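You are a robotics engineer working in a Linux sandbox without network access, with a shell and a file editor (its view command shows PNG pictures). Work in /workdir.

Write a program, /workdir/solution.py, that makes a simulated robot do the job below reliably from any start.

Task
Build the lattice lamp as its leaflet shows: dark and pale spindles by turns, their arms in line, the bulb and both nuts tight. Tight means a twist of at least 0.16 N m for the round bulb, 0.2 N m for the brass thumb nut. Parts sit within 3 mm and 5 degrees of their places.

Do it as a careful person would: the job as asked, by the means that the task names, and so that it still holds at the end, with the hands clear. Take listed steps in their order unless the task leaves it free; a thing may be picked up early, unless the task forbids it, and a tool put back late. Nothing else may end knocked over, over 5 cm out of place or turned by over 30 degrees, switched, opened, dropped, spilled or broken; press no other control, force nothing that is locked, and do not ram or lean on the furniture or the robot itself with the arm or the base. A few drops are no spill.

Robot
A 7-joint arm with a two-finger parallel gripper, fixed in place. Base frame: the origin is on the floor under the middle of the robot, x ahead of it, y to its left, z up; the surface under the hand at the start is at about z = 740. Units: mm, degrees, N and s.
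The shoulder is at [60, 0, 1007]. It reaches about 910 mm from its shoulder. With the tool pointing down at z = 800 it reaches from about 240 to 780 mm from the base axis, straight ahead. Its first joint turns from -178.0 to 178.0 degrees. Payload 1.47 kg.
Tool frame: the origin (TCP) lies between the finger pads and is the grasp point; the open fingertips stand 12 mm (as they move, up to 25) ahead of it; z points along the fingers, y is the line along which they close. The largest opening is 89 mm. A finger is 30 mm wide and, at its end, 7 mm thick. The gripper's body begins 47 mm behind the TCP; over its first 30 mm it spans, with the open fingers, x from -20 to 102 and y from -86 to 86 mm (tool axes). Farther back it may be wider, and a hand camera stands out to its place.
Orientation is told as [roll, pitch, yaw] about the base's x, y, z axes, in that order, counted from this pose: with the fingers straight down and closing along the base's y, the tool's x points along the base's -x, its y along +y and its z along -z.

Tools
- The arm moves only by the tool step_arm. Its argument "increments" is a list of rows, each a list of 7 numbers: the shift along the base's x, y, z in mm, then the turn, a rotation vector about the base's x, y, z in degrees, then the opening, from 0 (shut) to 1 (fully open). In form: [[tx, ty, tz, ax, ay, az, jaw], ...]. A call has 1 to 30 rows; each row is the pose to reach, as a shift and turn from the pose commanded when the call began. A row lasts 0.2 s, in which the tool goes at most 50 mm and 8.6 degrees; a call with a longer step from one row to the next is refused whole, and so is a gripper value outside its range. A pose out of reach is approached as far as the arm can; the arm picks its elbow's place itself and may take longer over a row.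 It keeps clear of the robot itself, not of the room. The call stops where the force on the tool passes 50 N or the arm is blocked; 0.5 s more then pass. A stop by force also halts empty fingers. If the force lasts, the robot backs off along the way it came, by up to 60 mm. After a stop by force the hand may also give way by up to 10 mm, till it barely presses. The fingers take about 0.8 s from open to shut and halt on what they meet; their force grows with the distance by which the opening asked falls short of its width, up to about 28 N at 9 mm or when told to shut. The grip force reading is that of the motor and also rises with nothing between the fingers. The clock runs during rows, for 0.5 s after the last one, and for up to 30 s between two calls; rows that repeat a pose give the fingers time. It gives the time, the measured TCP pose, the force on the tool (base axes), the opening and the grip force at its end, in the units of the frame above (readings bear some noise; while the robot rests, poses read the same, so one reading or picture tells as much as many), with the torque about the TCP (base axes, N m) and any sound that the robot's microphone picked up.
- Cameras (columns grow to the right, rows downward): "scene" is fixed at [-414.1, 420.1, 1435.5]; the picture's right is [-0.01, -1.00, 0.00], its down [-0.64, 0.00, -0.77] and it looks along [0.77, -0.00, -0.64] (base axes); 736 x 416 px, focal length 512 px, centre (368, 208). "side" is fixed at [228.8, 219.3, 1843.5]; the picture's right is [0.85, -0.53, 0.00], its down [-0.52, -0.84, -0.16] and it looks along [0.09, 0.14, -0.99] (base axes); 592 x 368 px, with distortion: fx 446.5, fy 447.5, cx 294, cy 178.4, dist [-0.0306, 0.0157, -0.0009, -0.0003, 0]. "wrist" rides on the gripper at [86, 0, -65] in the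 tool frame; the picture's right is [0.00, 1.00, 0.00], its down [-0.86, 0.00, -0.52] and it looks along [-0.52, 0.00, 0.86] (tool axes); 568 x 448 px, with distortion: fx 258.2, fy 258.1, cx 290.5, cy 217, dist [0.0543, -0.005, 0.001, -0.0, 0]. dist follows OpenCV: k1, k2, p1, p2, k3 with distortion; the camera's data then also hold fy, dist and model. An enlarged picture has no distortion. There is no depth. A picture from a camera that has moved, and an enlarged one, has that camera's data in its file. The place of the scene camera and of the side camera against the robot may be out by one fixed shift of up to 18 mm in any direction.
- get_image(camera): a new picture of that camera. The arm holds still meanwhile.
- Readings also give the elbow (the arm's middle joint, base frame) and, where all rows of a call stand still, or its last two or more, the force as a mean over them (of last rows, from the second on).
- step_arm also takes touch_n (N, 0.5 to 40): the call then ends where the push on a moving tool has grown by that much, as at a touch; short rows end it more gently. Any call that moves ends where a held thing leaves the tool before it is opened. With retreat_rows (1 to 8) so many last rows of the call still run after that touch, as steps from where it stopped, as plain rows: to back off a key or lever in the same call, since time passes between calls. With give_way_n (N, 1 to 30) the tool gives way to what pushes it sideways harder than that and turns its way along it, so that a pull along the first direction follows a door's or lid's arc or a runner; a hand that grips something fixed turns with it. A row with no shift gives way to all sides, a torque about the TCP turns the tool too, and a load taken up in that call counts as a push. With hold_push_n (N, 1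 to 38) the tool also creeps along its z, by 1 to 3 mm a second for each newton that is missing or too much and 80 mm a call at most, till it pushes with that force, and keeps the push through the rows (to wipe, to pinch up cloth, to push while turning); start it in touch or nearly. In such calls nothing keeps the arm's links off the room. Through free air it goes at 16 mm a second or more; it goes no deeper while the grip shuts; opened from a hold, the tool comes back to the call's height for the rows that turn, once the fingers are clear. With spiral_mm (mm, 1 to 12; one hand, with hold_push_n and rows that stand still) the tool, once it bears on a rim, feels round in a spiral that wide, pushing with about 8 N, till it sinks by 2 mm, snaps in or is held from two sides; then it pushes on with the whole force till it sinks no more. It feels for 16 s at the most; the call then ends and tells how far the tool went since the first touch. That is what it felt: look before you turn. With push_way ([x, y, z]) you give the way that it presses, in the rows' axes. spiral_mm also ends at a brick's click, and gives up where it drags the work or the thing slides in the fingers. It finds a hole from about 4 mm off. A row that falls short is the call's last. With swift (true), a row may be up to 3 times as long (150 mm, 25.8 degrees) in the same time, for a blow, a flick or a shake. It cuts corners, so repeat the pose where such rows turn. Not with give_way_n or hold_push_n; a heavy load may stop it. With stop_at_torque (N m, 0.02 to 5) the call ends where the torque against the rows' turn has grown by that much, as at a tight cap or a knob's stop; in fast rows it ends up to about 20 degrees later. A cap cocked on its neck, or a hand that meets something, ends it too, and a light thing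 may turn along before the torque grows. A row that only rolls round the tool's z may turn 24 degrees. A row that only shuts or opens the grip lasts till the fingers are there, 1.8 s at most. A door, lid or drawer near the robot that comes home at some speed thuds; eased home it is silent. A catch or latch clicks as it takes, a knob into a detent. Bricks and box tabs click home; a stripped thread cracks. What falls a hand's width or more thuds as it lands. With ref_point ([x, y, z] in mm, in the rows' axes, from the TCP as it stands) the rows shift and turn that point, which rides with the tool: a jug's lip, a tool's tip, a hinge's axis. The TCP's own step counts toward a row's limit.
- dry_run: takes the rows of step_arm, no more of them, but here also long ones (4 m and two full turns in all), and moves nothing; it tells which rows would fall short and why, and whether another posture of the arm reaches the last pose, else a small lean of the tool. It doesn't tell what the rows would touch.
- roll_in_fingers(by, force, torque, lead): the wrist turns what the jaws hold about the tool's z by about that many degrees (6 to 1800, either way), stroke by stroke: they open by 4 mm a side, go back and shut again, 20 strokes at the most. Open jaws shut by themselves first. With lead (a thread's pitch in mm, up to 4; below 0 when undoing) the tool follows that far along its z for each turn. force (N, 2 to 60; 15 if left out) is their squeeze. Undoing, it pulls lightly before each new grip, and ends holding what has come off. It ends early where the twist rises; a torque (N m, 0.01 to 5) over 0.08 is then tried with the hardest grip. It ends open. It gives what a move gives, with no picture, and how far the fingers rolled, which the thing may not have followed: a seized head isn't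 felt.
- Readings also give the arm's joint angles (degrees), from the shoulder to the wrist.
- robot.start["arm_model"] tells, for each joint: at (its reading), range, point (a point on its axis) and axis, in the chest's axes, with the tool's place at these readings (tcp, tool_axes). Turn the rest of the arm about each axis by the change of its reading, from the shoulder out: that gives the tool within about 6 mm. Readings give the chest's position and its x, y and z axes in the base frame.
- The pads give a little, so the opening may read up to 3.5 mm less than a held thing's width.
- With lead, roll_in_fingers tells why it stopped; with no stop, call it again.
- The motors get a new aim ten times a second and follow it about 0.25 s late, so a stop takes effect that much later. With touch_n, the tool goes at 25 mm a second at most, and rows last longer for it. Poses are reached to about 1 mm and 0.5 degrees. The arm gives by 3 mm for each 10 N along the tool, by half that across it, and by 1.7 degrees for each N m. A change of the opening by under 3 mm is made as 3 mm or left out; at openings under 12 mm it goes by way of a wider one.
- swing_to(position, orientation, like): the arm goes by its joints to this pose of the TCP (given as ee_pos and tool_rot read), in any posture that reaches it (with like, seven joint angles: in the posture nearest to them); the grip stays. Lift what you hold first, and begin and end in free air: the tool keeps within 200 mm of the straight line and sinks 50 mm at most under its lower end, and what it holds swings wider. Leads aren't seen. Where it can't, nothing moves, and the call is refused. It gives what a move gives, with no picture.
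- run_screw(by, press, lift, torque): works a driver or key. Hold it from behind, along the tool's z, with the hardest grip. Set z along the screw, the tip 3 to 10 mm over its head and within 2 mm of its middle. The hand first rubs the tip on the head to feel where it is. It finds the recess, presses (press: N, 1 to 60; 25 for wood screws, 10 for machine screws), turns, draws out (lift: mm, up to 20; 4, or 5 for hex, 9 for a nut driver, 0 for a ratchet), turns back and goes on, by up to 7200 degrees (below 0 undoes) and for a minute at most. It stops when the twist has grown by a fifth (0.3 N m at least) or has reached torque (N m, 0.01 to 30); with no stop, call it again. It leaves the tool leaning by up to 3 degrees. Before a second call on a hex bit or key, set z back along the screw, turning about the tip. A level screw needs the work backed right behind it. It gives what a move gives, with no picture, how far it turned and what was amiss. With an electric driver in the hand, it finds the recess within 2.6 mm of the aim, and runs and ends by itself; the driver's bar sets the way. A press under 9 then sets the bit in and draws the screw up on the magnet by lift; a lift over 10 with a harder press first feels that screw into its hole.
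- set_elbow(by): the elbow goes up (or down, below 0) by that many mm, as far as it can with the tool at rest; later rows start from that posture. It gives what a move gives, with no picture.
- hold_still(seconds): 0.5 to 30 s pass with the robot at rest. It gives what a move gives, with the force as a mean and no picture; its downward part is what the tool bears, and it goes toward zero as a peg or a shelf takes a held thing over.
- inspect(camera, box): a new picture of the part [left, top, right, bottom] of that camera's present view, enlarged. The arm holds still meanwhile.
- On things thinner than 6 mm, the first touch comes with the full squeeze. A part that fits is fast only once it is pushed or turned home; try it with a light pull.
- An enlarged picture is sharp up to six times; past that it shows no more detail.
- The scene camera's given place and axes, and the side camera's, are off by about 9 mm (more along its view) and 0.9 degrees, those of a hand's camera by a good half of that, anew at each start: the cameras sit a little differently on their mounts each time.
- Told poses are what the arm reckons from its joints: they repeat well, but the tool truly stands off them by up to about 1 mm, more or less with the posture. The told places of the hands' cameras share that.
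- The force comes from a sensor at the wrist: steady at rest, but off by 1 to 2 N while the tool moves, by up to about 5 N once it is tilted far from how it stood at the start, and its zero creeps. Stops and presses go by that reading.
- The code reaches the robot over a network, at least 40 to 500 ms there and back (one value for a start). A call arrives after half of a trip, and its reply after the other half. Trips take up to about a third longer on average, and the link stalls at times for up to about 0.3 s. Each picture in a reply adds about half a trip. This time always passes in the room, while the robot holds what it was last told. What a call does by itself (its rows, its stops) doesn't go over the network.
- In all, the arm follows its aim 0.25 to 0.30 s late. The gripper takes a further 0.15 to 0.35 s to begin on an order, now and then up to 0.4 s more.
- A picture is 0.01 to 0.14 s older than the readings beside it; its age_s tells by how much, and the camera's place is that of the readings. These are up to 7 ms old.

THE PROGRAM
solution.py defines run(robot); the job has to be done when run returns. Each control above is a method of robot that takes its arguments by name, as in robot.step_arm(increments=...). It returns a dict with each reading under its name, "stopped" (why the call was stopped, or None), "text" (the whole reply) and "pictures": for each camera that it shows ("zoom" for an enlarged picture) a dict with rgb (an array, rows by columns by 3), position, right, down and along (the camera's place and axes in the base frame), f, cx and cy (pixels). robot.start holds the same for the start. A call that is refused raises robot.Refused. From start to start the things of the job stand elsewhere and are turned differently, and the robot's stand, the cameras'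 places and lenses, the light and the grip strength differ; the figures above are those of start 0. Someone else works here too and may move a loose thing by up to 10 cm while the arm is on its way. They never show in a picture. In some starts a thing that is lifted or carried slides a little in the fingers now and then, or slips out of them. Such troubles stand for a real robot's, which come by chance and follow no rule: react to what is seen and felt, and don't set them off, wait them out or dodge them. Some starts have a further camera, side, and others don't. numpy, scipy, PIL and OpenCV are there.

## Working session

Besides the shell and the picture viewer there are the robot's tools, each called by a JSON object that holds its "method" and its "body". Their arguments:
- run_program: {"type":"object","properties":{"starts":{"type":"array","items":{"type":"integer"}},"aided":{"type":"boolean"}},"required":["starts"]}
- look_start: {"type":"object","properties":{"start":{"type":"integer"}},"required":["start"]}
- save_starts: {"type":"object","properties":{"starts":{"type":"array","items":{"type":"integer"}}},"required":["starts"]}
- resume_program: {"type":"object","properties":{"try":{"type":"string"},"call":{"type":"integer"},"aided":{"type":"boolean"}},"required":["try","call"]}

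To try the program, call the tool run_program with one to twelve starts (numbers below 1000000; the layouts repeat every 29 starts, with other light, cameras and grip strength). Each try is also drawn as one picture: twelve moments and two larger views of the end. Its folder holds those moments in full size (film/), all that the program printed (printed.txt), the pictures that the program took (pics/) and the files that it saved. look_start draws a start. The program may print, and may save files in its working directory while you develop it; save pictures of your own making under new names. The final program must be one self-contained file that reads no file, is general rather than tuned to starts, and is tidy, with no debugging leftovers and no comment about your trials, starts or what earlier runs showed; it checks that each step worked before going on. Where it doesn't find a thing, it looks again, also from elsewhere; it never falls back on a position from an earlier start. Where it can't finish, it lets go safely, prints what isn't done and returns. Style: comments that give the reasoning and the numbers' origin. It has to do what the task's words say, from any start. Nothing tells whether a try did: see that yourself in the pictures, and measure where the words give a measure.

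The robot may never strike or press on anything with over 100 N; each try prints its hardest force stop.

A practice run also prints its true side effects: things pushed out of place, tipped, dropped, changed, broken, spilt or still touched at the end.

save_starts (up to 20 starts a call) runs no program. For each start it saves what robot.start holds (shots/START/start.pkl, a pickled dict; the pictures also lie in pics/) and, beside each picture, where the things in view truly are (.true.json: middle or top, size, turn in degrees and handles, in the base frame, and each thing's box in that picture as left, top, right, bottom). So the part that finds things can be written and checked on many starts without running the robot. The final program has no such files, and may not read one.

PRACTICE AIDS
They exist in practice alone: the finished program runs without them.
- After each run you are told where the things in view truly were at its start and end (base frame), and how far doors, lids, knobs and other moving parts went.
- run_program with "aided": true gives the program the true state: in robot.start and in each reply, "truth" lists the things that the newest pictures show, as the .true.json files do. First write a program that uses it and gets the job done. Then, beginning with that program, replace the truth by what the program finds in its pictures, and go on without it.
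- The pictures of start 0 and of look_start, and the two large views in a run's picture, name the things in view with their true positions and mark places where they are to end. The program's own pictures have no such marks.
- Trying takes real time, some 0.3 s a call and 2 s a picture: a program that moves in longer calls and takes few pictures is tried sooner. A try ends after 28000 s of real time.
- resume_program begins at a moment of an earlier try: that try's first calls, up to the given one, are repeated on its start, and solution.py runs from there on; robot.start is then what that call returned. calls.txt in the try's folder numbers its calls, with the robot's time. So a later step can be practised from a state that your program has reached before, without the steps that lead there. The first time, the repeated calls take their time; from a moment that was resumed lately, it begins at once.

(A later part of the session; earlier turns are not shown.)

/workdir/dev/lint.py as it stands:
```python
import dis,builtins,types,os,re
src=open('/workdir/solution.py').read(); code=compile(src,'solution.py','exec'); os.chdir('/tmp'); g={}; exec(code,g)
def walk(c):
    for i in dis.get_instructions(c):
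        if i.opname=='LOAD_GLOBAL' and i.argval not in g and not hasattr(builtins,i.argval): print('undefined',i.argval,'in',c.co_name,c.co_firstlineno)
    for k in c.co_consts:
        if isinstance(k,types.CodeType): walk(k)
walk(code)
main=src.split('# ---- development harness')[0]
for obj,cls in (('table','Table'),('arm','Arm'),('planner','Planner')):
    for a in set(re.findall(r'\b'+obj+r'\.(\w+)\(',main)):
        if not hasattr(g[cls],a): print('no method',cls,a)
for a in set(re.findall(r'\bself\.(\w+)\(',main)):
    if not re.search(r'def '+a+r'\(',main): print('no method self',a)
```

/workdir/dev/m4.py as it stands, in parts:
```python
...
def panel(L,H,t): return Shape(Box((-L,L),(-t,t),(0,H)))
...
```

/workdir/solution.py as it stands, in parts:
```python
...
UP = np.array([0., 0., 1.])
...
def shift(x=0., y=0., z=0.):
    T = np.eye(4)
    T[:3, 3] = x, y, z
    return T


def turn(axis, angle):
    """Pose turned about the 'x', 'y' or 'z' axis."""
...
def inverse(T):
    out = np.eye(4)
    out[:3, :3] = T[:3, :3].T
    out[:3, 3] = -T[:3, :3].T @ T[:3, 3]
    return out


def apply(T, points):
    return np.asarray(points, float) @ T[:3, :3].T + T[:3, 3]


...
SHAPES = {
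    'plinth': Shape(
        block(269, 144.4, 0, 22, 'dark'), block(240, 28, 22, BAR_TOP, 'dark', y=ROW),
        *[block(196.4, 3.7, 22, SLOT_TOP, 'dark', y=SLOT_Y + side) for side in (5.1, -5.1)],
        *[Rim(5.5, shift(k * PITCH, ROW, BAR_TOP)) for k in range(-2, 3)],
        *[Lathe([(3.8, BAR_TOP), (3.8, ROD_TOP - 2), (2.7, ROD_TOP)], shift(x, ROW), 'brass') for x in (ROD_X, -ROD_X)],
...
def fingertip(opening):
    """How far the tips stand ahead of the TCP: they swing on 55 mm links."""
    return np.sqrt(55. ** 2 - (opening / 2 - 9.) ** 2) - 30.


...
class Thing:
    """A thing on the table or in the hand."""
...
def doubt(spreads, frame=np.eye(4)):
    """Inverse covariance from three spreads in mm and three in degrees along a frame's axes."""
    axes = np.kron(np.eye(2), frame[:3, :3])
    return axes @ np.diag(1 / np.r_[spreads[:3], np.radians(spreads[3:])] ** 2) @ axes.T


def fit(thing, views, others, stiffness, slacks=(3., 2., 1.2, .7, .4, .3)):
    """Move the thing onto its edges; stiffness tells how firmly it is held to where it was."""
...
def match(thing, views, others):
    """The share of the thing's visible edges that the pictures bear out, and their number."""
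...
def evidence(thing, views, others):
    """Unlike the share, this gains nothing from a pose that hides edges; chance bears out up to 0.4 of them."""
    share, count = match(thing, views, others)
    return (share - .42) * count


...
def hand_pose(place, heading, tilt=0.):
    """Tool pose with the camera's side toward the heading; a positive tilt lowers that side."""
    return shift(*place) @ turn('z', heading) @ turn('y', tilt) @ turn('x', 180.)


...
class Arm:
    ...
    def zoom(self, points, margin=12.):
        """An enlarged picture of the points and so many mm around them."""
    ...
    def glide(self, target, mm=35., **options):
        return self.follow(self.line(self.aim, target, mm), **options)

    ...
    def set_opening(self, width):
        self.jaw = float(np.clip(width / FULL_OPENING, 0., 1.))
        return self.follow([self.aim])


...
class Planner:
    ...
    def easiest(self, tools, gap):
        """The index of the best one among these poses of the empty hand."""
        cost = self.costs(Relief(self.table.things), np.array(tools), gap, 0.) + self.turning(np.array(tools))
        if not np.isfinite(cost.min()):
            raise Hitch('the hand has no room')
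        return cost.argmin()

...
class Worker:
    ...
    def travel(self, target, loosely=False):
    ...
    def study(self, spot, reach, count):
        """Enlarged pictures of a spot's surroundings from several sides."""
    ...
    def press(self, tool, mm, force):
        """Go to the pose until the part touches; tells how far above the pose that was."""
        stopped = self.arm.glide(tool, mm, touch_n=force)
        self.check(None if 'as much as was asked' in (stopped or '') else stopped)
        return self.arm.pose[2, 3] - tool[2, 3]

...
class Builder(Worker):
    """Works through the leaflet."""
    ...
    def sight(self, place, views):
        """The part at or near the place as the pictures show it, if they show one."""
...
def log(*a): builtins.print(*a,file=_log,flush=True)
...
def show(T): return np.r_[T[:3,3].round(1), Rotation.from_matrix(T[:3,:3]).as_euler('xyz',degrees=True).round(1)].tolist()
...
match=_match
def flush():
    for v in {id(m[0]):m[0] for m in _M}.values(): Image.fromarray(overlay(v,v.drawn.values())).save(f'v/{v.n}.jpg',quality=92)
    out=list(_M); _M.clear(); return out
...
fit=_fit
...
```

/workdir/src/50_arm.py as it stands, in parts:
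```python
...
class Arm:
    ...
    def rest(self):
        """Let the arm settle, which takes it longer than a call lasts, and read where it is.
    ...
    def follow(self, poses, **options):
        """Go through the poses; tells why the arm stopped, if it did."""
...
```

View /workdir/v/m.png

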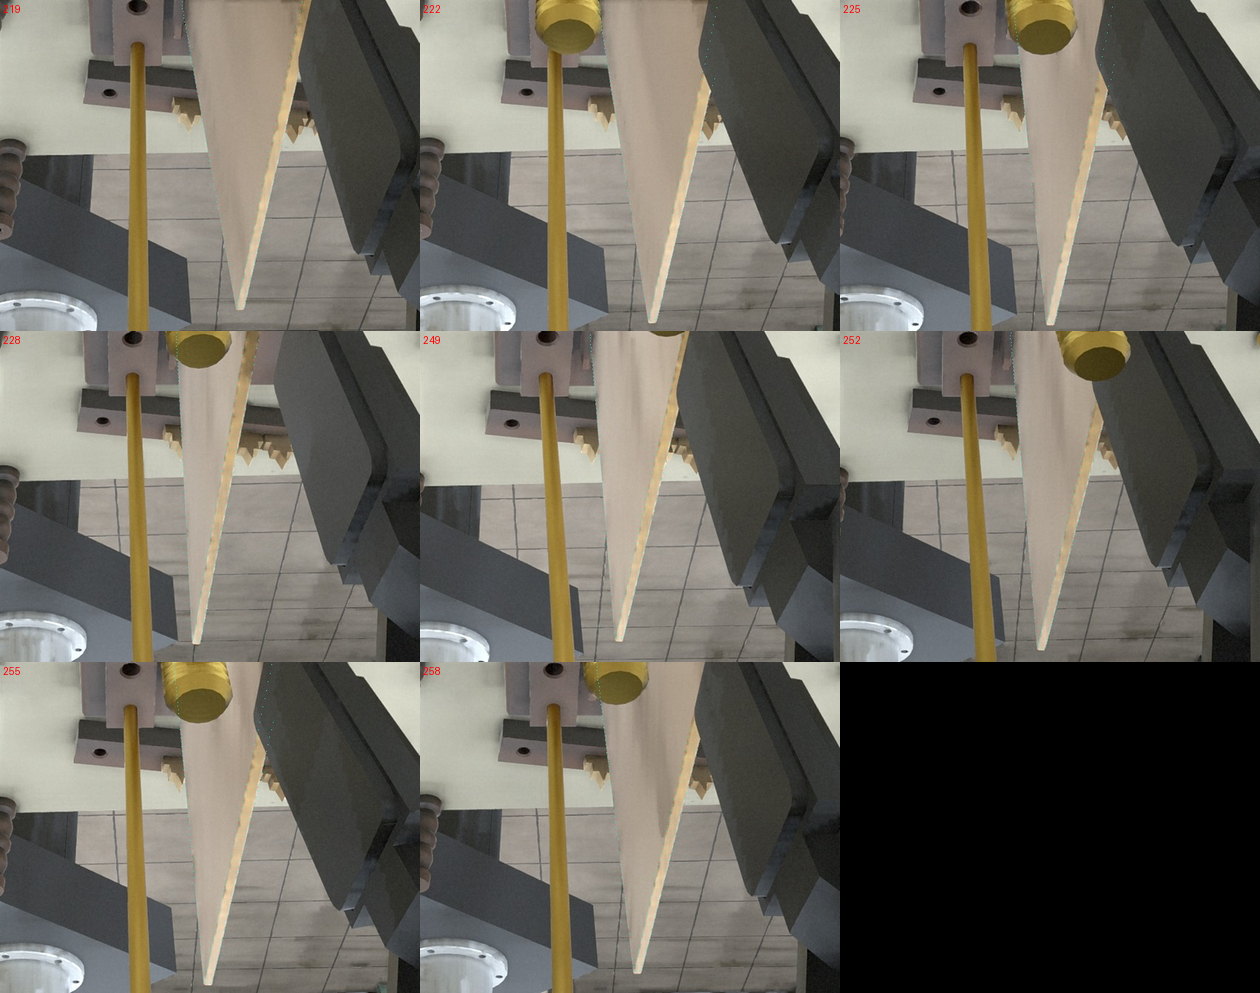

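```bash
cd /workdir && cat build.sh && cat > dev/x11.py <<'EOF'
def edge(w,place,tag):
    goal=w.goal(place)[1]; v=w.arm.zoom(apply(goal,[[90,0,20],[90,0,149],[60,0,149],[-90,0,20],[-90,0,149]]),14.); O=[t for t in w.table.things if t.kind!='panel']
    T=[Thing('panel',goal@shift(w.px)@turn('x',l)) for l in (-3.5,-2.5,-1.5,-.7,0,.7,1.5,2.5,3.5)]
    for t in T: fit(t,[v],O,doubt([.3,.6,.3,1.,.05,.2],goal@shift(z=75)),(1.,.7,.4,.3))
    t=max(T,key=lambda t:evidence(t,[v],O)); s=match(t,[v],O); flush(); r=show(inverse(goal)@t.pose)
    w.lean=r[3]
    return f'{tag} {v.n} f{r[1]} l{r[3]} ({s[0]:.2f})'
def right_panel(w,place):
    arm,opening,height=w.arm,64.,149.5
    views=w.study(apply(w.goal(place)[1],SHAPES['panel'].centre),130.,3); panel=w.sight(place,views); w.px=(inverse(w.goal(place)[1])@panel.pose)[0,3]
    goal=w.goal(place)[1]; back=goal[:3,1]
    tools=[goal@hand_pose((x,-opening/2,height+fingertip(opening)),h) for x,h in ((70.,0.),(-70.,180.))]
    tool=tools[w.planner.easiest([shift(z=65.)@t for t in tools],opening)]   # rear pad at the slot's middle, tip at the top
    at=lambda y,z: shift(*(y*back+z*UP))@tool
    arm.set_opening(opening); w.travel(at(10.,65.)); arm.glide(at(10.,9.),5.,touch_n=4.)
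    out=[edge(w,place,'first')]; log(out[0])
    for target in (.3,.7,1.1,1.6,0.,.7,1.1,2.,.3):
        for k in range(3):
            if w.lean<-2.8: break
            y=-height*np.radians(w.lean)
            arm.glide(at(y-4.,9.),5.); w.press(at(y-4.,-4.),.6,6.); arm.glide(shift(*(9.-y)*back)@arm.aim,1.5); arm.glide(shift(z=9.)@arm.aim,2.)
            log('BACK',edge(w,place,'back'))
        out=[]
        arm.glide(at(15.,9.),5.); arm.glide(at(15.,-6.),3.,touch_n=3.)
        arm.glide(at(1.1+height*np.radians(1.8),-6.),1.); out+=[edge(w,place,'at-1.8')]
        arm.glide(at(1.1-height*np.radians(target),-6.),.5); out+=[edge(w,place,'pushed')]
        arm.glide(at(15.,-6.),1.5); out+=[edge(w,place,'off')]
        arm.glide(at(15.,9.),5.); w.robot.hold_still(seconds=30); out+=[edge(w,place,'later')]
        log(f'PUSH {target}: '+' | '.join(out))
    return w.study(apply(w.goal(place)[1],SHAPES['panel'].centre),130.,3)
Builder.right_panel=right_panel
Builder.line_up_arms=lambda w:None
EOF
sed -n '/^CK=None/,$p' dev/x10.py >> dev/x11.py; ONLY="['panel']" bash build.sh x11; grep -n "^ONLY" solution.py
```

```text
# [ONLY="['panel']"] build.sh [dev script] [run checkpoint]
cd /workdir; if [ -z "$1" ]; then cat src/*.py > solution.py; else cat src/*.py dev/h.py dev/$1.py > solution.py; fi
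if [ -n "$2" ]; then sed -i "s/^CK=None/CK=('$2',$3)/" solution.py; fi
if [ -n "$ONLY" ]; then sed -i "s/^ONLY=None/ONLY=$ONLY/" solution.py; fi
python3 dev/lint.py
2300:ONLY=['panel']
```

{"method": "run_program", "body": {"starts": [2,10]}}

```text
start 2: the program ran to its end; ended at 925 s after 393 calls; force stops 0; side effects: none; picture: runs/026_start2/film.png
truly, at the start (base frame, mm): weighted lamp plinth middle [496.0, -54.0, 845.0], turned 0.0 degrees; dark spindle middle [438.0, 397.0, 780.0], turned -164.0 degrees; dark spindle middle [549.0, 336.0, 791.0], turned -79.0 degrees; dark spindle middle [558.0, 289.0, 791.0], turned -79.0 degrees; dark spindle middle [567.0, 242.0, 791.0], turned -79.0 degrees; dark spindle middle [576.0, 195.0, 791.0], turned -79.0 degrees; pale spindle middle [415.0, -189.0, 780.0], turned -147.0 degrees; pale spindle middle [477.0, -301.0, 791.0], turned -98.0 degrees; pale spindle middle [471.0, -349.0, 791.0], turned -98.0 degrees; pale spindle middle [464.0, -396.0, 791.0], turned -98.0 degrees; pale spindle middle [370.0, -495.0, 780.0], turned 82.0 degrees; bored post middle [275.0, 147.0, 771.0], turned -111.0 degrees; bored post middle [643.0, 97.0, 771.0], turned 136.0 degrees; bored post middle [406.0, 269.0, 771.0], turned 18.0 degrees; bored post middle [670.0, 332.0, 771.0], turned 90.0 degrees; middle rail middle [321.0, 244.0, 750.0], turned -90.0 degrees
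truly, at the end (base frame, mm): weighted lamp plinth middle [496.0, -54.0, 845.0], turned 0.0 degrees; dark spindle middle [438.0, 397.0, 780.0], turned -164.0 degrees; dark spindle middle [549.0, 336.0, 791.0], turned -79.0 degrees; dark spindle middle [558.0, 289.0, 791.0], turned -79.0 degrees; dark spindle middle [567.0, 242.0, 791.0], turned -79.0 degrees; dark spindle middle [576.0, 195.0, 791.0], turned -79.0 degrees; pale spindle middle [415.0, -189.0, 780.0], turned -147.0 degrees; pale spindle middle [477.0, -301.0, 791.0], turned -98.0 degrees; pale spindle middle [471.0, -349.0, 791.0], turned -98.0 degrees; pale spindle middle [464.0, -396.0, 791.0], turned -98.0 degrees; pale spindle middle [370.0, -495.0, 780.0], turned 82.0 degrees; bored post middle [275.0, 147.0, 771.0], turned -111.0 degrees; bored post middle [643.0, 97.0, 771.0], turned 136.0 degrees; bored post middle [406.0, 269.0, 771.0], turned 18.0 degrees; bored post middle [670.0, 332.0, 771.0], turned 90.0 degrees; middle rail middle [321.0, 244.0, 750.0], turned -90.0 degrees
panel: an end of the panel is caught
undone []

start 10: the program ran to its end; ended at 832 s after 354 calls; force stops 0; side effects: none; picture: runs/026_start10/film.png
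truly, at the start (base frame, mm): weighted lamp plinth middle [583.0, 282.0, 845.0], turned -137.0 degrees; dark spindle middle [376.0, 677.0, 780.0], turned 132.0 degrees; dark spindle middle [438.0, 619.0, 780.0], turned 174.0 degrees; dark spindle middle [397.0, 523.0, 791.0], turned -52.0 degrees; dark spindle middle [426.0, 485.0, 791.0], turned -52.0 degrees; dark spindle middle [489.0, 537.0, 780.0], turned -5.0 degrees; pale spindle middle [734.0, 95.0, 791.0], turned -50.0 degrees; pale spindle middle [670.0, 32.0, 780.0], turned 107.0 degrees; pale spindle middle [661.0, -22.0, 780.0], turned -27.0 degrees; pale spindle middle [827.0, -14.0, 791.0], turned -50.0 degrees; pale spindle middle [858.0, -51.0, 791.0], turned -50.0 degrees; bored post middle [232.0, 646.0, 771.0], turned 76.0 degrees; bored post middle [173.0, 532.0, 783.0], turned 122.0 degrees; bored post middle [289.0, 204.0, 771.0], turned 88.0 degrees; bored post middle [407.0, 308.0, 771.0], turned -65.0 degrees; middle rail middle [174.0, 424.0, 750.0], turned 139.0 degrees
truly, at the end (base frame, mm): weighted lamp plinth middle [583.0, 282.0, 845.0], turned -137.0 degrees; dark spindle middle [376.0, 677.0, 780.0], turned 132.0 degrees; dark spindle middle [438.0, 619.0, 780.0], turned 174.0 degrees; dark spindle middle [397.0, 523.0, 791.0], turned -52.0 degrees; dark spindle middle [426.0, 485.0, 791.0], turned -52.0 degrees; dark spindle middle [489.0, 537.0, 780.0], turned -5.0 degrees; pale spindle middle [734.0, 95.0, 791.0], turned -50.0 degrees; pale spindle middle [670.0, 32.0, 780.0], turned 107.0 degrees; pale spindle middle [661.0, -22.0, 780.0], turned -27.0 degrees; pale spindle middle [827.0, -14.0, 791.0], turned -50.0 degrees; pale spindle middle [858.0, -51.0, 791.0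], turned -50.0 degrees; bored post middle [232.0, 646.0, 771.0], turned 76.0 degrees; bored post middle [173.0, 532.0, 783.0], turned 122.0 degrees; bored post middle [289.0, 204.0, 771.0], turned 88.0 degrees; bored post middle [407.0, 308.0, 771.0], turned -65.0 degrees; middle rail middle [174.0, 424.0, 750.0], turned 139.0 degrees
undone []
```

```bash
cd /workdir; for s in 2 10; do echo == $s; grep -E "^PUSH|^BACK|^first|sight panel|PRINT|FAIL" runs/026_start$s/log.txt | cut -c1-200; done
```

```text
== 2
PRINT panel: an end of the panel is caught
sight panel [0.7, 0.4, 0.7, -3.5, -0.1, -0.1]
first 195 f0.1 l-3.6 (0.75)
PUSH 0.3: at-1.8 200 f0.3 l-1.8 (0.76) | pushed 203 f0.7 l3.5 (0.73) | off 206 f0.7 l3.5 (0.81) | later 210 f0.6 l3.5 (0.77)
BACK back 216 f0.2 l-3.6 (0.71)
PUSH 0.7: at-1.8 221 f0.4 l-1.4 (0.74) | pushed 224 f0.3 l3.4 (0.74) | off 227 f0.7 l3.5 (0.75) | later 231 f0.8 l3.6 (0.79)
BACK back 237 f-0.3 l-3.7 (0.77)
PUSH 1.1: at-1.8 242 f0.1 l-1.6 (0.72) | pushed 245 f-0.3 l1.0 (0.81) | off 248 f0.5 l1.4 (0.79) | later 252 f0.4 l1.4 (0.82)
BACK back 258 f-0.0 l-3.6 (0.72)
PUSH 1.6: at-1.8 263 f0.0 l-1.7 (0.70) | pushed 266 f0.4 l3.3 (0.75) | off 269 f0.8 l3.6 (0.77) | later 273 f1.0 l3.6 (0.73)
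BACK back 279 f-0.3 l-3.7 (0.74)
PUSH 0.0: at-1.8 284 f0.1 l-1.6 (0.74) | pushed 287 f0.4 l3.3 (0.70) | off 290 f0.8 l3.5 (0.73) | later 294 f0.9 l3.6 (0.82)
BACK back 300 f-0.2 l-3.7 (0.72)
PUSH 0.7: at-1.8 305 f0.0 l-1.8 (0.72) | pushed 308 f0.5 l3.3 (0.70) | off 311 f0.8 l3.6 (0.76) | later 315 f0.7 l3.4 (0.83)
BACK back 321 f-0.6 l-3.8 (0.79)
PUSH 1.1: at-1.8 326 f0.0 l-1.7 (0.74) | pushed 329 f0.5 l3.3 (0.73) | off 332 f0.7 l3.5 (0.80) | later 336 f0.8 l3.5 (0.79)
BACK back 342 f-0.5 l-3.8 (0.78)
PUSH 2.0: at-1.8 347 f0.0 l-1.7 (0.70) | pushed 350 f0.1 l3.3 (0.79) | off 353 f0.8 l3.5 (0.81) | later 357 f0.8 l3.6 (0.80)
BACK back 363 f-0.5 l-3.7 (0.75)
PUSH 0.3: at-1.8 368 f-0.0 l-1.9 (0.68) | pushed 371 f-0.4 l0.4 (0.79) | off 374 f0.8 l3.6 (0.81) | later 378 f0.9 l3.6 (0.81)
sight panel [-0.8, 1.0, 0.3, 3.6, 0.0, -0.2]
PRINT undone []
== 10
sight panel [0.3, 0.3, 0.8, -3.5, 0.1, -0.1]
first 157 f-0.3 l-3.8 (0.76)
PUSH 0.3: at-1.8 162 f-0.5 l-2.0 (0.80) | pushed 165 f0.2 l3.3 (0.79) | off 168 f0.5 l3.4 (0.78) | later 172 f0.4 l3.4 (0.80)
BACK back 178 f-0.1 l-3.7 (0.78)
PUSH 0.7: at-1.8 183 f-0.7 l-2.1 (0.79) | pushed 186 f0.2 l1.0 (0.78) | off 189 f0.5 l1.2 (0.78) | later 193 f0.2 l1.2 (0.77)
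BACK back 199 f-0.5 l-3.8 (0.77)
PUSH 1.1: at-1.8 204 f-0.2 l-1.7 (0.81) | pushed 207 f0.2 l3.2 (0.78) | off 210 f0.5 l3.5 (0.79) | later 214 f0.3 l3.4 (0.80)
BACK back 220 f-0.4 l-3.9 (0.78)
PUSH 1.6: at-1.8 225 f-0.6 l-1.9 (0.79) | pushed 228 f0.1 l3.2 (0.79) | off 231 f0.5 l3.5 (0.79) | later 235 f0.5 l3.4 (0.81)
BACK back 241 f-0.2 l-3.7 (0.77)
PUSH 0.0: at-1.8 246 f-0.5 l-1.9 (0.80) | pushed 249 f-0.3 l-0.0 (0.80) | off 252 f-0.3 l-2.0 (0.74) | later 256 f-0.1 l-1.8 (0.69)
BACK back 262 f-0.1 l-3.7 (0.73)
PUSH 0.7: at-1.8 267 f-0.5 l-2.1 (0.79) | pushed 270 f0.1 l1.0 (0.80) | off 273 f0.5 l1.3 (0.81) | later 277 f0.5 l1.3 (0.80)
BACK back 283 f-0.6 l-3.8 (0.77)
PUSH 1.1: at-1.8 288 f-0.6 l-1.9 (0.79) | pushed 291 f0.3 l1.2 (0.78) | off 294 f0.5 l1.4 (0.78) | later 298 f0.5 l1.4 (0.78)
BACK back 304 f-0.1 l-3.8 (0.71)
PUSH 2.0: at-1.8 309 f-0.4 l-1.9 (0.77) | pushed 312 f0.5 l3.2 (0.78) | off 315 f0.6 l3.4 (0.80) | later 319 f0.6 l3.4 (0.80)
BACK back 325 f-0.4 l-3.8 (0.80)
PUSH 0.3: at-1.8 330 f-0.6 l-2.0 (0.81) | pushed 333 f-0.0 l0.2 (0.80) | off 336 f0.6 l0.2 (0.75) | later 340 f0.4 l0.2 (0.77)
sight panel [0.1, 0.7, 0.9, 0.4, 0.1, -0.1]
PRINT undone []
```

```bash
cd /workdir && python3 - <<'EOF'
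s=open('dev/x11.py').read()
a=s.index("    for target in"); b=s.index("    return w.study(apply(w.goal(place)[1],SHAPES['panel'].centre),130.,3)\nBuilder")
s=s[:a]+'''    for target,deep in ((-.5,.6),(0.,.6),(-1.,.6),(-.5,1.2),(0.,1.2),(.5,1.2),(-.5,.6),(0.,.6),(-1.,1.2),(-.5,1.2),(0.,1.2),(.5,.6)):
        if w.lean<2.8:
            arm.glide(at(15.,9.),5.); arm.glide(at(15.,-6.),3.,touch_n=3.)
            arm.glide(at(-5.,-6.),2.); arm.glide(at(-3.,9.),3.); log('FWD',edge(w,place,'fwd'))
        y=-height*np.radians(w.lean)+.4; out=[]
        arm.glide(at(y-2.5,4.),5.); z=w.press(at(y-2.5,-4.),.6,3.); arm.glide(shift(z=-deep)@arm.aim,.6)
        out+=[edge(w,place,f'pressed z{z:.1f}')+f' F{arm.force[2]:.1f}']
        arm.glide(shift(*(.4-height*np.radians(target)-y)*back)@arm.aim,1.); out+=[edge(w,place,'walked')+f' F{arm.force[2]:.1f}']
        arm.glide(shift(z=5.)@arm.aim,.5); w.robot.hold_still(seconds=10); out+=[edge(w,place,'lifted')]
        log(f'WALK {target} {deep}: '+' | '.join(out))
'''+s[b:]
open('dev/x12.py','w').write(s)
EOF
ONLY="['panel']" bash build.sh x12
```

```text
(no output)
```

{"method": "run_program", "body": {"starts": [2,3,5]}}

```text
start 2: the program ran to its end; ended at 685 s after 362 calls; force stops 0; side effects: none; picture: runs/027_start2/film.png
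truly, at the start (base frame, mm): weighted lamp plinth middle [496.0, -54.0, 845.0], turned 0.0 degrees; dark spindle middle [438.0, 397.0, 780.0], turned -164.0 degrees; dark spindle middle [549.0, 336.0, 791.0], turned -79.0 degrees; dark spindle middle [558.0, 289.0, 791.0], turned -79.0 degrees; dark spindle middle [567.0, 242.0, 791.0], turned -79.0 degrees; dark spindle middle [576.0, 195.0, 791.0], turned -79.0 degrees; pale spindle middle [415.0, -189.0, 780.0], turned -147.0 degrees; pale spindle middle [477.0, -301.0, 791.0], turned -98.0 degrees; pale spindle middle [471.0, -349.0, 791.0], turned -98.0 degrees; pale spindle middle [464.0, -396.0, 791.0], turned -98.0 degrees; pale spindle middle [370.0, -495.0, 780.0], turned 82.0 degrees; bored post middle [275.0, 147.0, 771.0], turned -111.0 degrees; bored post middle [643.0, 97.0, 771.0], turned 136.0 degrees; bored post middle [406.0, 269.0, 771.0], turned 18.0 degrees; bored post middle [670.0, 332.0, 771.0], turned 90.0 degrees; middle rail middle [321.0, 244.0, 750.0], turned -90.0 degrees
truly, at the end (base frame, mm): weighted lamp plinth middle [496.0, -54.0, 845.0], turned 0.0 degrees; dark spindle middle [438.0, 397.0, 780.0], turned -164.0 degrees; dark spindle middle [549.0, 336.0, 791.0], turned -79.0 degrees; dark spindle middle [558.0, 289.0, 791.0], turned -79.0 degrees; dark spindle middle [567.0, 242.0, 791.0], turned -79.0 degrees; dark spindle middle [576.0, 195.0, 791.0], turned -79.0 degrees; pale spindle middle [415.0, -189.0, 780.0], turned -147.0 degrees; pale spindle middle [477.0, -301.0, 791.0], turned -98.0 degrees; pale spindle middle [471.0, -349.0, 791.0], turned -98.0 degrees; pale spindle middle [464.0, -396.0, 791.0], turned -98.0 degrees; pale spindle middle [370.0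, -495.0, 780.0], turned 82.0 degrees; bored post middle [275.0, 147.0, 771.0], turned -111.0 degrees; bored post middle [643.0, 97.0, 771.0], turned 136.0 degrees; bored post middle [406.0, 269.0, 771.0], turned 18.0 degrees; bored post middle [670.0, 332.0, 771.0], turned 90.0 degrees; middle rail middle [321.0, 244.0, 750.0], turned -90.0 degrees
undone []

start 3: the program ran to its end; ended at 716 s after 346 calls; force stops 0; side effects: none; picture: runs/027_start3/film.png
truly, at the start (base frame, mm): weighted lamp plinth middle [525.0, -58.0, 845.0], turned -82.0 degrees; dark spindle middle [531.0, 421.0, 780.0], turned 66.0 degrees; dark spindle middle [558.0, 290.0, 791.0], turned -90.0 degrees; dark spindle middle [558.0, 242.0, 791.0], turned -90.0 degrees; dark spindle middle [559.0, 194.0, 791.0], turned -90.0 degrees; dark spindle middle [631.0, 165.0, 780.0], turned 91.0 degrees; pale spindle middle [467.0, -277.0, 791.0], turned -90.0 degrees; pale spindle middle [467.0, -325.0, 791.0], turned -90.0 degrees; pale spindle middle [467.0, -373.0, 791.0], turned -90.0 degrees; pale spindle middle [466.0, -421.0, 791.0], turned -90.0 degrees; pale spindle middle [395.0, -502.0, 780.0], turned -94.0 degrees; bored post middle [625.0, 262.0, 771.0], turned 23.0 degrees; bored post middle [263.0, 55.0, 771.0], turned 110.0 degrees; bored post middle [670.0, 278.0, 771.0], turned -47.0 degrees; bored post middle [268.0, 158.0, 771.0], turned -123.0 degrees; middle rail middle [359.0, 220.0, 750.0], turned -81.0 degrees
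truly, at the end (base frame, mm): weighted lamp plinth middle [525.0, -58.0, 845.0], turned -82.0 degrees; dark spindle middle [531.0, 421.0, 780.0], turned 66.0 degrees; dark spindle middle [558.0, 290.0, 791.0], turned -90.0 degrees; dark spindle middle [558.0, 242.0, 791.0], turned -90.0 degrees; dark spindle middle [559.0, 194.0, 791.0], turned -90.0 degrees; dark spindle middle [631.0, 165.0, 780.0], turned 91.0 degrees; pale spindle middle [467.0, -277.0, 791.0], turned -90.0 degrees; pale spindle middle [467.0, -325.0, 791.0], turned -90.0 degrees; pale spindle middle [467.0, -373.0, 791.0], turned -90.0 degrees; pale spindle middle [466.0, -421.0, 791.0], turned -90.0 degrees; pale spindle middle [395.0, -502.0, 780.0], turned -94.0 degrees; bored post middle [625.0, 262.0, 771.0], turned 23.0 degrees; bored post middle [263.0, 55.0, 771.0], turned 110.0 degrees; bored post middle [670.0, 278.0, 771.0], turned -47.0 degrees; bored post middle [268.0, 158.0, 771.0], turned -123.0 degrees; middle rail middle [359.0, 220.0, 750.0], turned -81.0 degrees
undone []

start 5: the program ran to its end; ended at 653 s after 369 calls; force stops 0; side effects: none; picture: runs/027_start5/film.png
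truly, at the start (base frame, mm): weighted lamp plinth middle [543.0, 321.0, 845.0], turned -37.0 degrees; dark spindle middle [272.0, 739.0, 780.0], turned 109.0 degrees; dark spindle middle [326.0, 614.0, 791.0], turned -50.0 degrees; dark spindle middle [425.0, 655.0, 780.0], turned 122.0 degrees; dark spindle middle [388.0, 541.0, 791.0], turned -50.0 degrees; dark spindle middle [419.0, 505.0, 791.0], turned -50.0 degrees; pale spindle middle [656.0, 158.0, 791.0], turned -48.0 degrees; pale spindle middle [645.0, 65.0, 780.0], turned -37.0 degrees; pale spindle middle [720.0, 87.0, 791.0], turned -48.0 degrees; pale spindle middle [752.0, 51.0, 791.0], turned -48.0 degrees; pale spindle middle [846.0, -37.0, 780.0], turned 79.0 degrees; bored post middle [134.0, 543.0, 771.0], turned 46.0 degrees; bored post middle [172.0, 650.0, 771.0], turned 40.0 degrees; bored post middle [597.0, 458.0, 771.0], turned 18.0 degrees; bored post middle [150.0, 372.0, 771.0], turned -45.0 degrees; middle rail middle [206.0, 405.0, 750.0], turned -53.0 degrees
truly, at the end (base frame, mm): weighted lamp plinth middle [543.0, 321.0, 845.0], turned -37.0 degrees; dark spindle middle [272.0, 739.0, 780.0], turned 109.0 degrees; dark spindle middle [326.0, 614.0, 791.0], turned -50.0 degrees; dark spindle middle [425.0, 655.0, 780.0], turned 122.0 degrees; dark spindle middle [388.0, 541.0, 791.0], turned -50.0 degrees; dark spindle middle [419.0, 505.0, 791.0], turned -50.0 degrees; pale spindle middle [656.0, 158.0, 791.0], turned -48.0 degrees; pale spindle middle [645.0, 65.0, 780.0], turned -37.0 degrees; pale spindle middle [720.0, 87.0, 791.0], turned -48.0 degrees; pale spindle middle [752.0, 51.0, 791.0], turned -48.0 degrees; pale spindle middle [846.0, -37.0, 780.0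], turned 79.0 degrees; bored post middle [134.0, 543.0, 771.0], turned 46.0 degrees; bored post middle [172.0, 650.0, 771.0], turned 40.0 degrees; bored post middle [597.0, 458.0, 771.0], turned 18.0 degrees; bored post middle [150.0, 372.0, 771.0], turned -45.0 degrees; middle rail middle [206.0, 405.0, 750.0], turned -53.0 degrees
undone []
```

```bash
cd /workdir; for s in 2 3 5; do echo == $s; grep -E "^WALK|^first|sight panel|PRINT|FAIL" runs/027_start$s/log.txt | sed -E 's/ [0-9]+ f/ f/g; s/ \(0\.[0-9]+\)//g' | cut -c1-200; done
```

```text
== 2
sight panel [-0.6, 0.4, 0.4, -3.5, -0.1, -0.1]
first f0.3 l-3.5
WALK -0.5 0.6: pressed z4.4 f0.8 l3.4 F2.5 | walked f0.6 l-0.9 F3.1 | lifted f0.3 l-0.0
WALK 0.0 0.6: pressed z4.4 f0.4 l3.3 F2.5 | walked f0.7 l-0.4 F3.4 | lifted f0.3 l-3.6
WALK -1.0 0.6: pressed z4.7 f0.5 l3.3 F2.7 | walked f0.5 l-1.0 F3.4 | lifted f0.0 l-3.7
WALK -0.5 1.2: pressed z4.5 f0.6 l3.4 F2.6 | walked f0.6 l-0.7 F3.6 | lifted f0.1 l-3.6
WALK 0.0 1.2: pressed z4.0 f0.5 l3.3 F2.7 | walked f0.8 l-0.3 F3.0 | lifted f-0.0 l-3.6
WALK 0.5 1.2: pressed z4.6 f0.9 l3.2 F2.5 | walked f0.7 l0.3 F3.3 | lifted f0.7 l3.5
WALK -0.5 0.6: pressed z4.6 f0.3 l3.3 F2.3 | walked f0.6 l-1.0 F3.3 | lifted f0.1 l-3.6
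WALK 0.0 0.6: pressed z4.5 f0.5 l3.4 F2.9 | walked f0.6 l-0.1 F3.4 | lifted f0.2 l-3.6
WALK -1.0 1.2: pressed z4.6 f0.7 l3.4 F2.7 | walked f0.4 l-1.3 F3.6 | lifted f0.6 l-1.3
WALK -0.5 1.2: pressed z4.7 f0.7 l3.3 F3.2 | walked f0.5 l-1.0 F3.5 | lifted f0.7 l0.2
WALK 0.0 1.2: pressed z4.5 f0.8 l3.3 F3.3 | walked f0.9 l-0.4 F3.5 | lifted f1.0 l3.7
WALK 0.5 0.6: pressed z4.5 f0.8 l3.4 F2.8 | walked f0.8 l0.4 F3.6 | lifted f1.0 l3.6
sight panel [-0.2, 1.0, 0.3, 3.6, 0.1, -0.2]
PRINT undone []
== 3
sight panel [0.7, -0.4, -0.2, -3.6, 0.0, -0.2]
first f-0.3 l-3.7
WALK -0.5 0.6: pressed z4.9 f0.3 l3.1 F2.2 | walked f0.4 l-0.7 F3.1 | lifted f-0.2 l-3.6
WALK 0.0 0.6: pressed z4.7 f0.2 l3.4 F1.8 | walked f0.3 l0.1 F2.7 | lifted f0.2 l3.4
WALK -1.0 0.6: pressed z5.0 f0.4 l3.5 F2.0 | walked f0.1 l-1.2 F2.9 | lifted f0.1 l0.0
WALK -0.5 1.2: pressed z4.8 f0.3 l3.3 F2.4 | walked f0.0 l-0.7 F3.0 | lifted f-0.3 l-3.6
WALK 0.0 1.2: pressed z4.9 f0.1 l3.3 F2.5 | walked f0.0 l0.0 F2.9 | lifted f0.4 l3.4
WALK 0.5 1.2: pressed z4.5 f0.2 l3.2 F2.2 | walked f0.1 l0.4 F2.4 | lifted f0.2 l3.3
WALK -0.5 0.6: pressed z5.1 f0.2 l3.4 F2.2 | walked f0.1 l-0.5 F2.5 | lifted f0.2 l3.4
WALK 0.0 0.6: pressed z4.8 f0.2 l3.2 F2.0 | walked f0.3 l-0.2 F2.6 | lifted f0.1 l-1.4
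WALK -1.0 1.2: pressed z5.0 f0.1 l3.2 F2.1 | walked f-0.4 l-1.3 F2.4 | lifted f-0.9 l-3.8
WALK -0.5 1.2: pressed z4.7 f0.2 l3.3 F1.8 | walked f-0.3 l-0.9 F2.2 | lifted f-0.8 l-3.8
WALK 0.0 1.2: pressed z4.9 f0.2 l3.3 F1.9 | walked f0.2 l0.1 F2.1 | lifted f0.3 l3.4
WALK 0.5 0.6: pressed z4.6 f0.4 l3.3 F1.8 | walked f0.3 l0.5 F2.0 | lifted f-0.4 l-3.7
sight panel [-0.2, -0.8, -0.2, -3.7, 0.0, -0.2]
PRINT undone []
== 5
sight panel [-0.4, -0.3, -0.2, -3.5, -0.1, -0.1]
first f-0.5 l-3.6
WALK -0.5 0.6: pressed z4.4 f0.6 l3.5 F2.5 | walked f0.3 l-0.6 F2.8 | lifted f0.0 l-3.5
WALK 0.0 0.6: pressed z4.1 f0.7 l3.4 F2.4 | walked f0.3 l-0.3 F2.7 | lifted f0.6 l3.7
WALK -1.0 0.6: pressed z4.2 f0.7 l3.3 F2.3 | walked f0.4 l-1.2 F3.1 | lifted f-0.0 l-3.5
WALK -0.5 1.2: pressed z4.0 f0.4 l3.4 F2.4 | walked f0.4 l-0.8 F2.5 | lifted f0.1 l-3.5
WALK 0.0 1.2: pressed z4.3 f0.5 l3.2 F2.5 | walked f0.4 l-0.5 F2.8 | lifted f0.8 l3.6
WALK 0.5 1.2: pressed z4.0 f0.9 l3.5 F2.7 | walked f0.4 l0.5 F2.8 | lifted f0.4 l-0.0
WALK -0.5 0.6: pressed z4.2 f1.0 l3.5 F2.0 | walked f0.2 l-0.9 F2.9 | lifted f0.1 l-3.5
WALK 0.0 0.6: pressed z4.4 f0.8 l3.5 F2.2 | walked f0.5 l-0.2 F2.8 | lifted f0.4 l-3.5
WALK -1.0 1.2: pressed z4.2 f0.7 l3.5 F2.7 | walked f0.1 l-1.4 F2.8 | lifted f1.0 l3.7
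WALK -0.5 1.2: pressed z4.3 f1.1 l3.6 F2.5 | walked f0.5 l-0.5 F3.1 | lifted f0.5 l-0.1
WALK 0.0 1.2: pressed z4.4 f0.9 l3.6 F2.6 | walked f0.5 l-0.3 F2.9 | lifted f0.1 l-3.5
WALK 0.5 0.6: pressed z4.3 f1.0 l3.4 F2.5 | walked f0.4 l-0.1 F2.6 | lifted f0.5 l0.0
sight panel [-0.1, 0.4, 0.1, 0.1, 0.1, -0.2]
PRINT undone []
```

```bash
cd /workdir && python3 - <<'EOF'
s=open('dev/x11.py').read()
a=s.index("    for target in"); b=s.index("    return w.study(apply(w.goal(place)[1],SHAPES['panel'].centre),130.,3)\nBuilder")
s=s[:a]+'''    sign=np.sign((inverse(goal)@tool)[0,3])
    for roll,rate in ((24,1.),(28,1.),(24,.5),(28,.5),(21,1.),(26,1.),(26,2.),(26,.5),(31,1.),(26,1.)):
        for k in range(3):
            if w.lean<-2.8: break
            y=-height*np.radians(w.lean)
            arm.glide(at(y-2.5,9.),5.); w.press(at(y-2.5,-4.),.6,3.); arm.glide(shift(z=-.6)@arm.aim,.6); arm.glide(shift(*(9.-y)*back)@arm.aim,1.5); arm.glide(shift(z=9.)@arm.aim,2.)
            log('BACK',edge(w,place,'back'))
        out=[]
        arm.glide(at(14.,9.),5.); arm.glide(at(14.,-5.),3.,touch_n=3.); arm.glide(at(11.,-5.),1.); arm.rest(); start=arm.aim; j=arm.joints
        arm.follow([start@turn('z',-sign*a) for a in np.arange(rate,roll+.01,rate)]); dj=(arm.joints-j).round(1).tolist(); w.robot.hold_still(seconds=2); out+=[edge(w,place,'pushed')]
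        arm.follow([start@turn('z',-sign*a) for a in np.linspace(roll,0,10)[1:]])
        arm.glide(at(12.,9.),5.); w.robot.hold_still(seconds=10); out+=[edge(w,place,'later')]
        log(f'ROLL {roll} {rate}: '+' | '.join(out),dj)
'''+s[b:]
s=s.replace("w.arm,64.,149.5","w.arm,72.,149.5")
open('dev/x13.py','w').write(s)
EOF
ONLY="['panel']" bash build.sh x13
```

```text
(no output)
```

{"method": "run_program", "body": {"starts": [2,6,7]}}

```text
start 2: the program ran to its end; ended at 843 s after 418 calls; force stops 0; side effects: none; picture: runs/028_start2/film.png
truly, at the start (base frame, mm): weighted lamp plinth middle [496.0, -54.0, 845.0], turned 0.0 degrees; dark spindle middle [438.0, 397.0, 780.0], turned -164.0 degrees; dark spindle middle [549.0, 336.0, 791.0], turned -79.0 degrees; dark spindle middle [558.0, 289.0, 791.0], turned -79.0 degrees; dark spindle middle [567.0, 242.0, 791.0], turned -79.0 degrees; dark spindle middle [576.0, 195.0, 791.0], turned -79.0 degrees; pale spindle middle [415.0, -189.0, 780.0], turned -147.0 degrees; pale spindle middle [477.0, -301.0, 791.0], turned -98.0 degrees; pale spindle middle [471.0, -349.0, 791.0], turned -98.0 degrees; pale spindle middle [464.0, -396.0, 791.0], turned -98.0 degrees; pale spindle middle [370.0, -495.0, 780.0], turned 82.0 degrees; bored post middle [275.0, 147.0, 771.0], turned -111.0 degrees; bored post middle [643.0, 97.0, 771.0], turned 136.0 degrees; bored post middle [406.0, 269.0, 771.0], turned 18.0 degrees; bored post middle [670.0, 332.0, 771.0], turned 90.0 degrees; middle rail middle [321.0, 244.0, 750.0], turned -90.0 degrees
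truly, at the end (base frame, mm): weighted lamp plinth middle [496.0, -54.0, 845.0], turned 0.0 degrees; dark spindle middle [438.0, 397.0, 780.0], turned -164.0 degrees; dark spindle middle [549.0, 336.0, 791.0], turned -79.0 degrees; dark spindle middle [558.0, 289.0, 791.0], turned -79.0 degrees; dark spindle middle [567.0, 242.0, 791.0], turned -79.0 degrees; dark spindle middle [576.0, 195.0, 791.0], turned -79.0 degrees; pale spindle middle [415.0, -189.0, 780.0], turned -147.0 degrees; pale spindle middle [477.0, -301.0, 791.0], turned -98.0 degrees; pale spindle middle [471.0, -349.0, 791.0], turned -98.0 degrees; pale spindle middle [464.0, -396.0, 791.0], turned -98.0 degrees; pale spindle middle [370.0, -495.0, 780.0], turned 82.0 degrees; bored post middle [275.0, 147.0, 771.0], turned -111.0 degrees; bored post middle [643.0, 97.0, 771.0], turned 136.0 degrees; bored post middle [406.0, 269.0, 771.0], turned 18.0 degrees; bored post middle [670.0, 332.0, 771.0], turned 90.0 degrees; middle rail middle [321.0, 244.0, 750.0], turned -90.0 degrees
undone []

start 6: the program ran to its end; ended at 728 s after 377 calls; force stops 0; side effects: none; picture: runs/028_start6/film.png
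truly, at the start (base frame, mm): weighted lamp plinth middle [439.0, 363.0, 845.0], turned -39.0 degrees; dark spindle middle [275.0, 794.0, 780.0], turned -102.0 degrees; dark spindle middle [257.0, 694.0, 791.0], turned -49.0 degrees; dark spindle middle [354.0, 716.0, 780.0], turned -40.0 degrees; dark spindle middle [409.0, 682.0, 780.0], turned -177.0 degrees; dark spindle middle [455.0, 558.0, 780.0], turned -68.0 degrees; pale spindle middle [576.0, 221.0, 791.0], turned -46.0 degrees; pale spindle middle [609.0, 186.0, 791.0], turned -46.0 degrees; pale spindle middle [579.0, 118.0, 780.0], turned -162.0 degrees; pale spindle middle [676.0, 117.0, 791.0], turned -46.0 degrees; pale spindle middle [706.0, -33.0, 780.0], turned 145.0 degrees; bored post middle [90.0, 620.0, 771.0], turned -60.0 degrees; bored post middle [232.0, 536.0, 783.0], turned 141.0 degrees; bored post middle [240.0, 479.0, 771.0], turned -166.0 degrees; bored post middle [547.0, 456.0, 771.0], turned 67.0 degrees; middle rail middle [139.0, 487.0, 750.0], turned -49.0 degrees
truly, at the end (base frame, mm): weighted lamp plinth middle [439.0, 363.0, 845.0], turned -39.0 degrees; dark spindle middle [275.0, 794.0, 780.0], turned -102.0 degrees; dark spindle middle [257.0, 694.0, 791.0], turned -49.0 degrees; dark spindle middle [354.0, 716.0, 780.0], turned -40.0 degrees; dark spindle middle [409.0, 682.0, 780.0], turned -177.0 degrees; dark spindle middle [455.0, 558.0, 780.0], turned -68.0 degrees; pale spindle middle [576.0, 221.0, 791.0], turned -46.0 degrees; pale spindle middle [609.0, 186.0, 791.0], turned -46.0 degrees; pale spindle middle [579.0, 118.0, 780.0], turned -162.0 degrees; pale spindle middle [676.0, 117.0, 791.0], turned -46.0 degrees; pale spindle middle [706.0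, -33.0, 780.0], turned 145.0 degrees; bored post middle [90.0, 620.0, 771.0], turned -60.0 degrees; bored post middle [232.0, 536.0, 783.0], turned 141.0 degrees; bored post middle [240.0, 479.0, 771.0], turned -166.0 degrees; bored post middle [547.0, 456.0, 771.0], turned 67.0 degrees; middle rail middle [139.0, 487.0, 750.0], turned -49.0 degrees
panel: an end of the panel is caught
undone []

start 7: the program ran to its end; ended at 757 s after 350 calls; force stops 0; side effects: none; picture: runs/028_start7/film.png
truly, at the start (base frame, mm): weighted lamp plinth middle [451.0, 309.0, 845.0], turned -45.0 degrees; dark spindle middle [239.0, 724.0, 780.0], turned 103.0 degrees; dark spindle middle [331.0, 667.0, 780.0], turned -99.0 degrees; dark spindle middle [364.0, 593.0, 780.0], turned 175.0 degrees; dark spindle middle [410.0, 614.0, 780.0], turned 139.0 degrees; dark spindle middle [368.0, 488.0, 791.0], turned -42.0 degrees; pale spindle middle [576.0, 158.0, 791.0], turned -51.0 degrees; pale spindle middle [607.0, 121.0, 791.0], turned -51.0 degrees; pale spindle middle [637.0, 84.0, 791.0], turned -51.0 degrees; pale spindle middle [788.0, 44.0, 780.0], turned -172.0 degrees; pale spindle middle [700.0, -88.0, 780.0], turned 158.0 degrees; bored post middle [322.0, 416.0, 771.0], turned 109.0 degrees; bored post middle [135.0, 339.0, 771.0], turned -175.0 degrees; bored post middle [193.0, 293.0, 771.0], turned -163.0 degrees; bored post middle [125.0, 636.0, 771.0], turned -70.0 degrees; middle rail middle [187.0, 432.0, 750.0], turned -41.0 degrees
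truly, at the end (base frame, mm): weighted lamp plinth middle [451.0, 309.0, 845.0], turned -45.0 degrees; dark spindle middle [239.0, 724.0, 780.0], turned 103.0 degrees; dark spindle middle [331.0, 667.0, 780.0], turned -99.0 degrees; dark spindle middle [364.0, 593.0, 780.0], turned 175.0 degrees; dark spindle middle [410.0, 614.0, 780.0], turned 139.0 degrees; dark spindle middle [368.0, 488.0, 791.0], turned -42.0 degrees; pale spindle middle [576.0, 158.0, 791.0], turned -51.0 degrees; pale spindle middle [607.0, 121.0, 791.0], turned -51.0 degrees; pale spindle middle [637.0, 84.0, 791.0], turned -51.0 degrees; pale spindle middle [788.0, 44.0, 780.0], turned -172.0 degrees; pale spindle middle [700.0, -88.0, 780.0], turned 158.0 degrees; bored post middle [322.0, 416.0, 771.0], turned 109.0 degrees; bored post middle [135.0, 339.0, 771.0], turned -175.0 degrees; bored post middle [193.0, 293.0, 771.0], turned -163.0 degrees; bored post middle [125.0, 636.0, 771.0], turned -70.0 degrees; middle rail middle [187.0, 432.0, 750.0], turned -41.0 degrees
undone []
```

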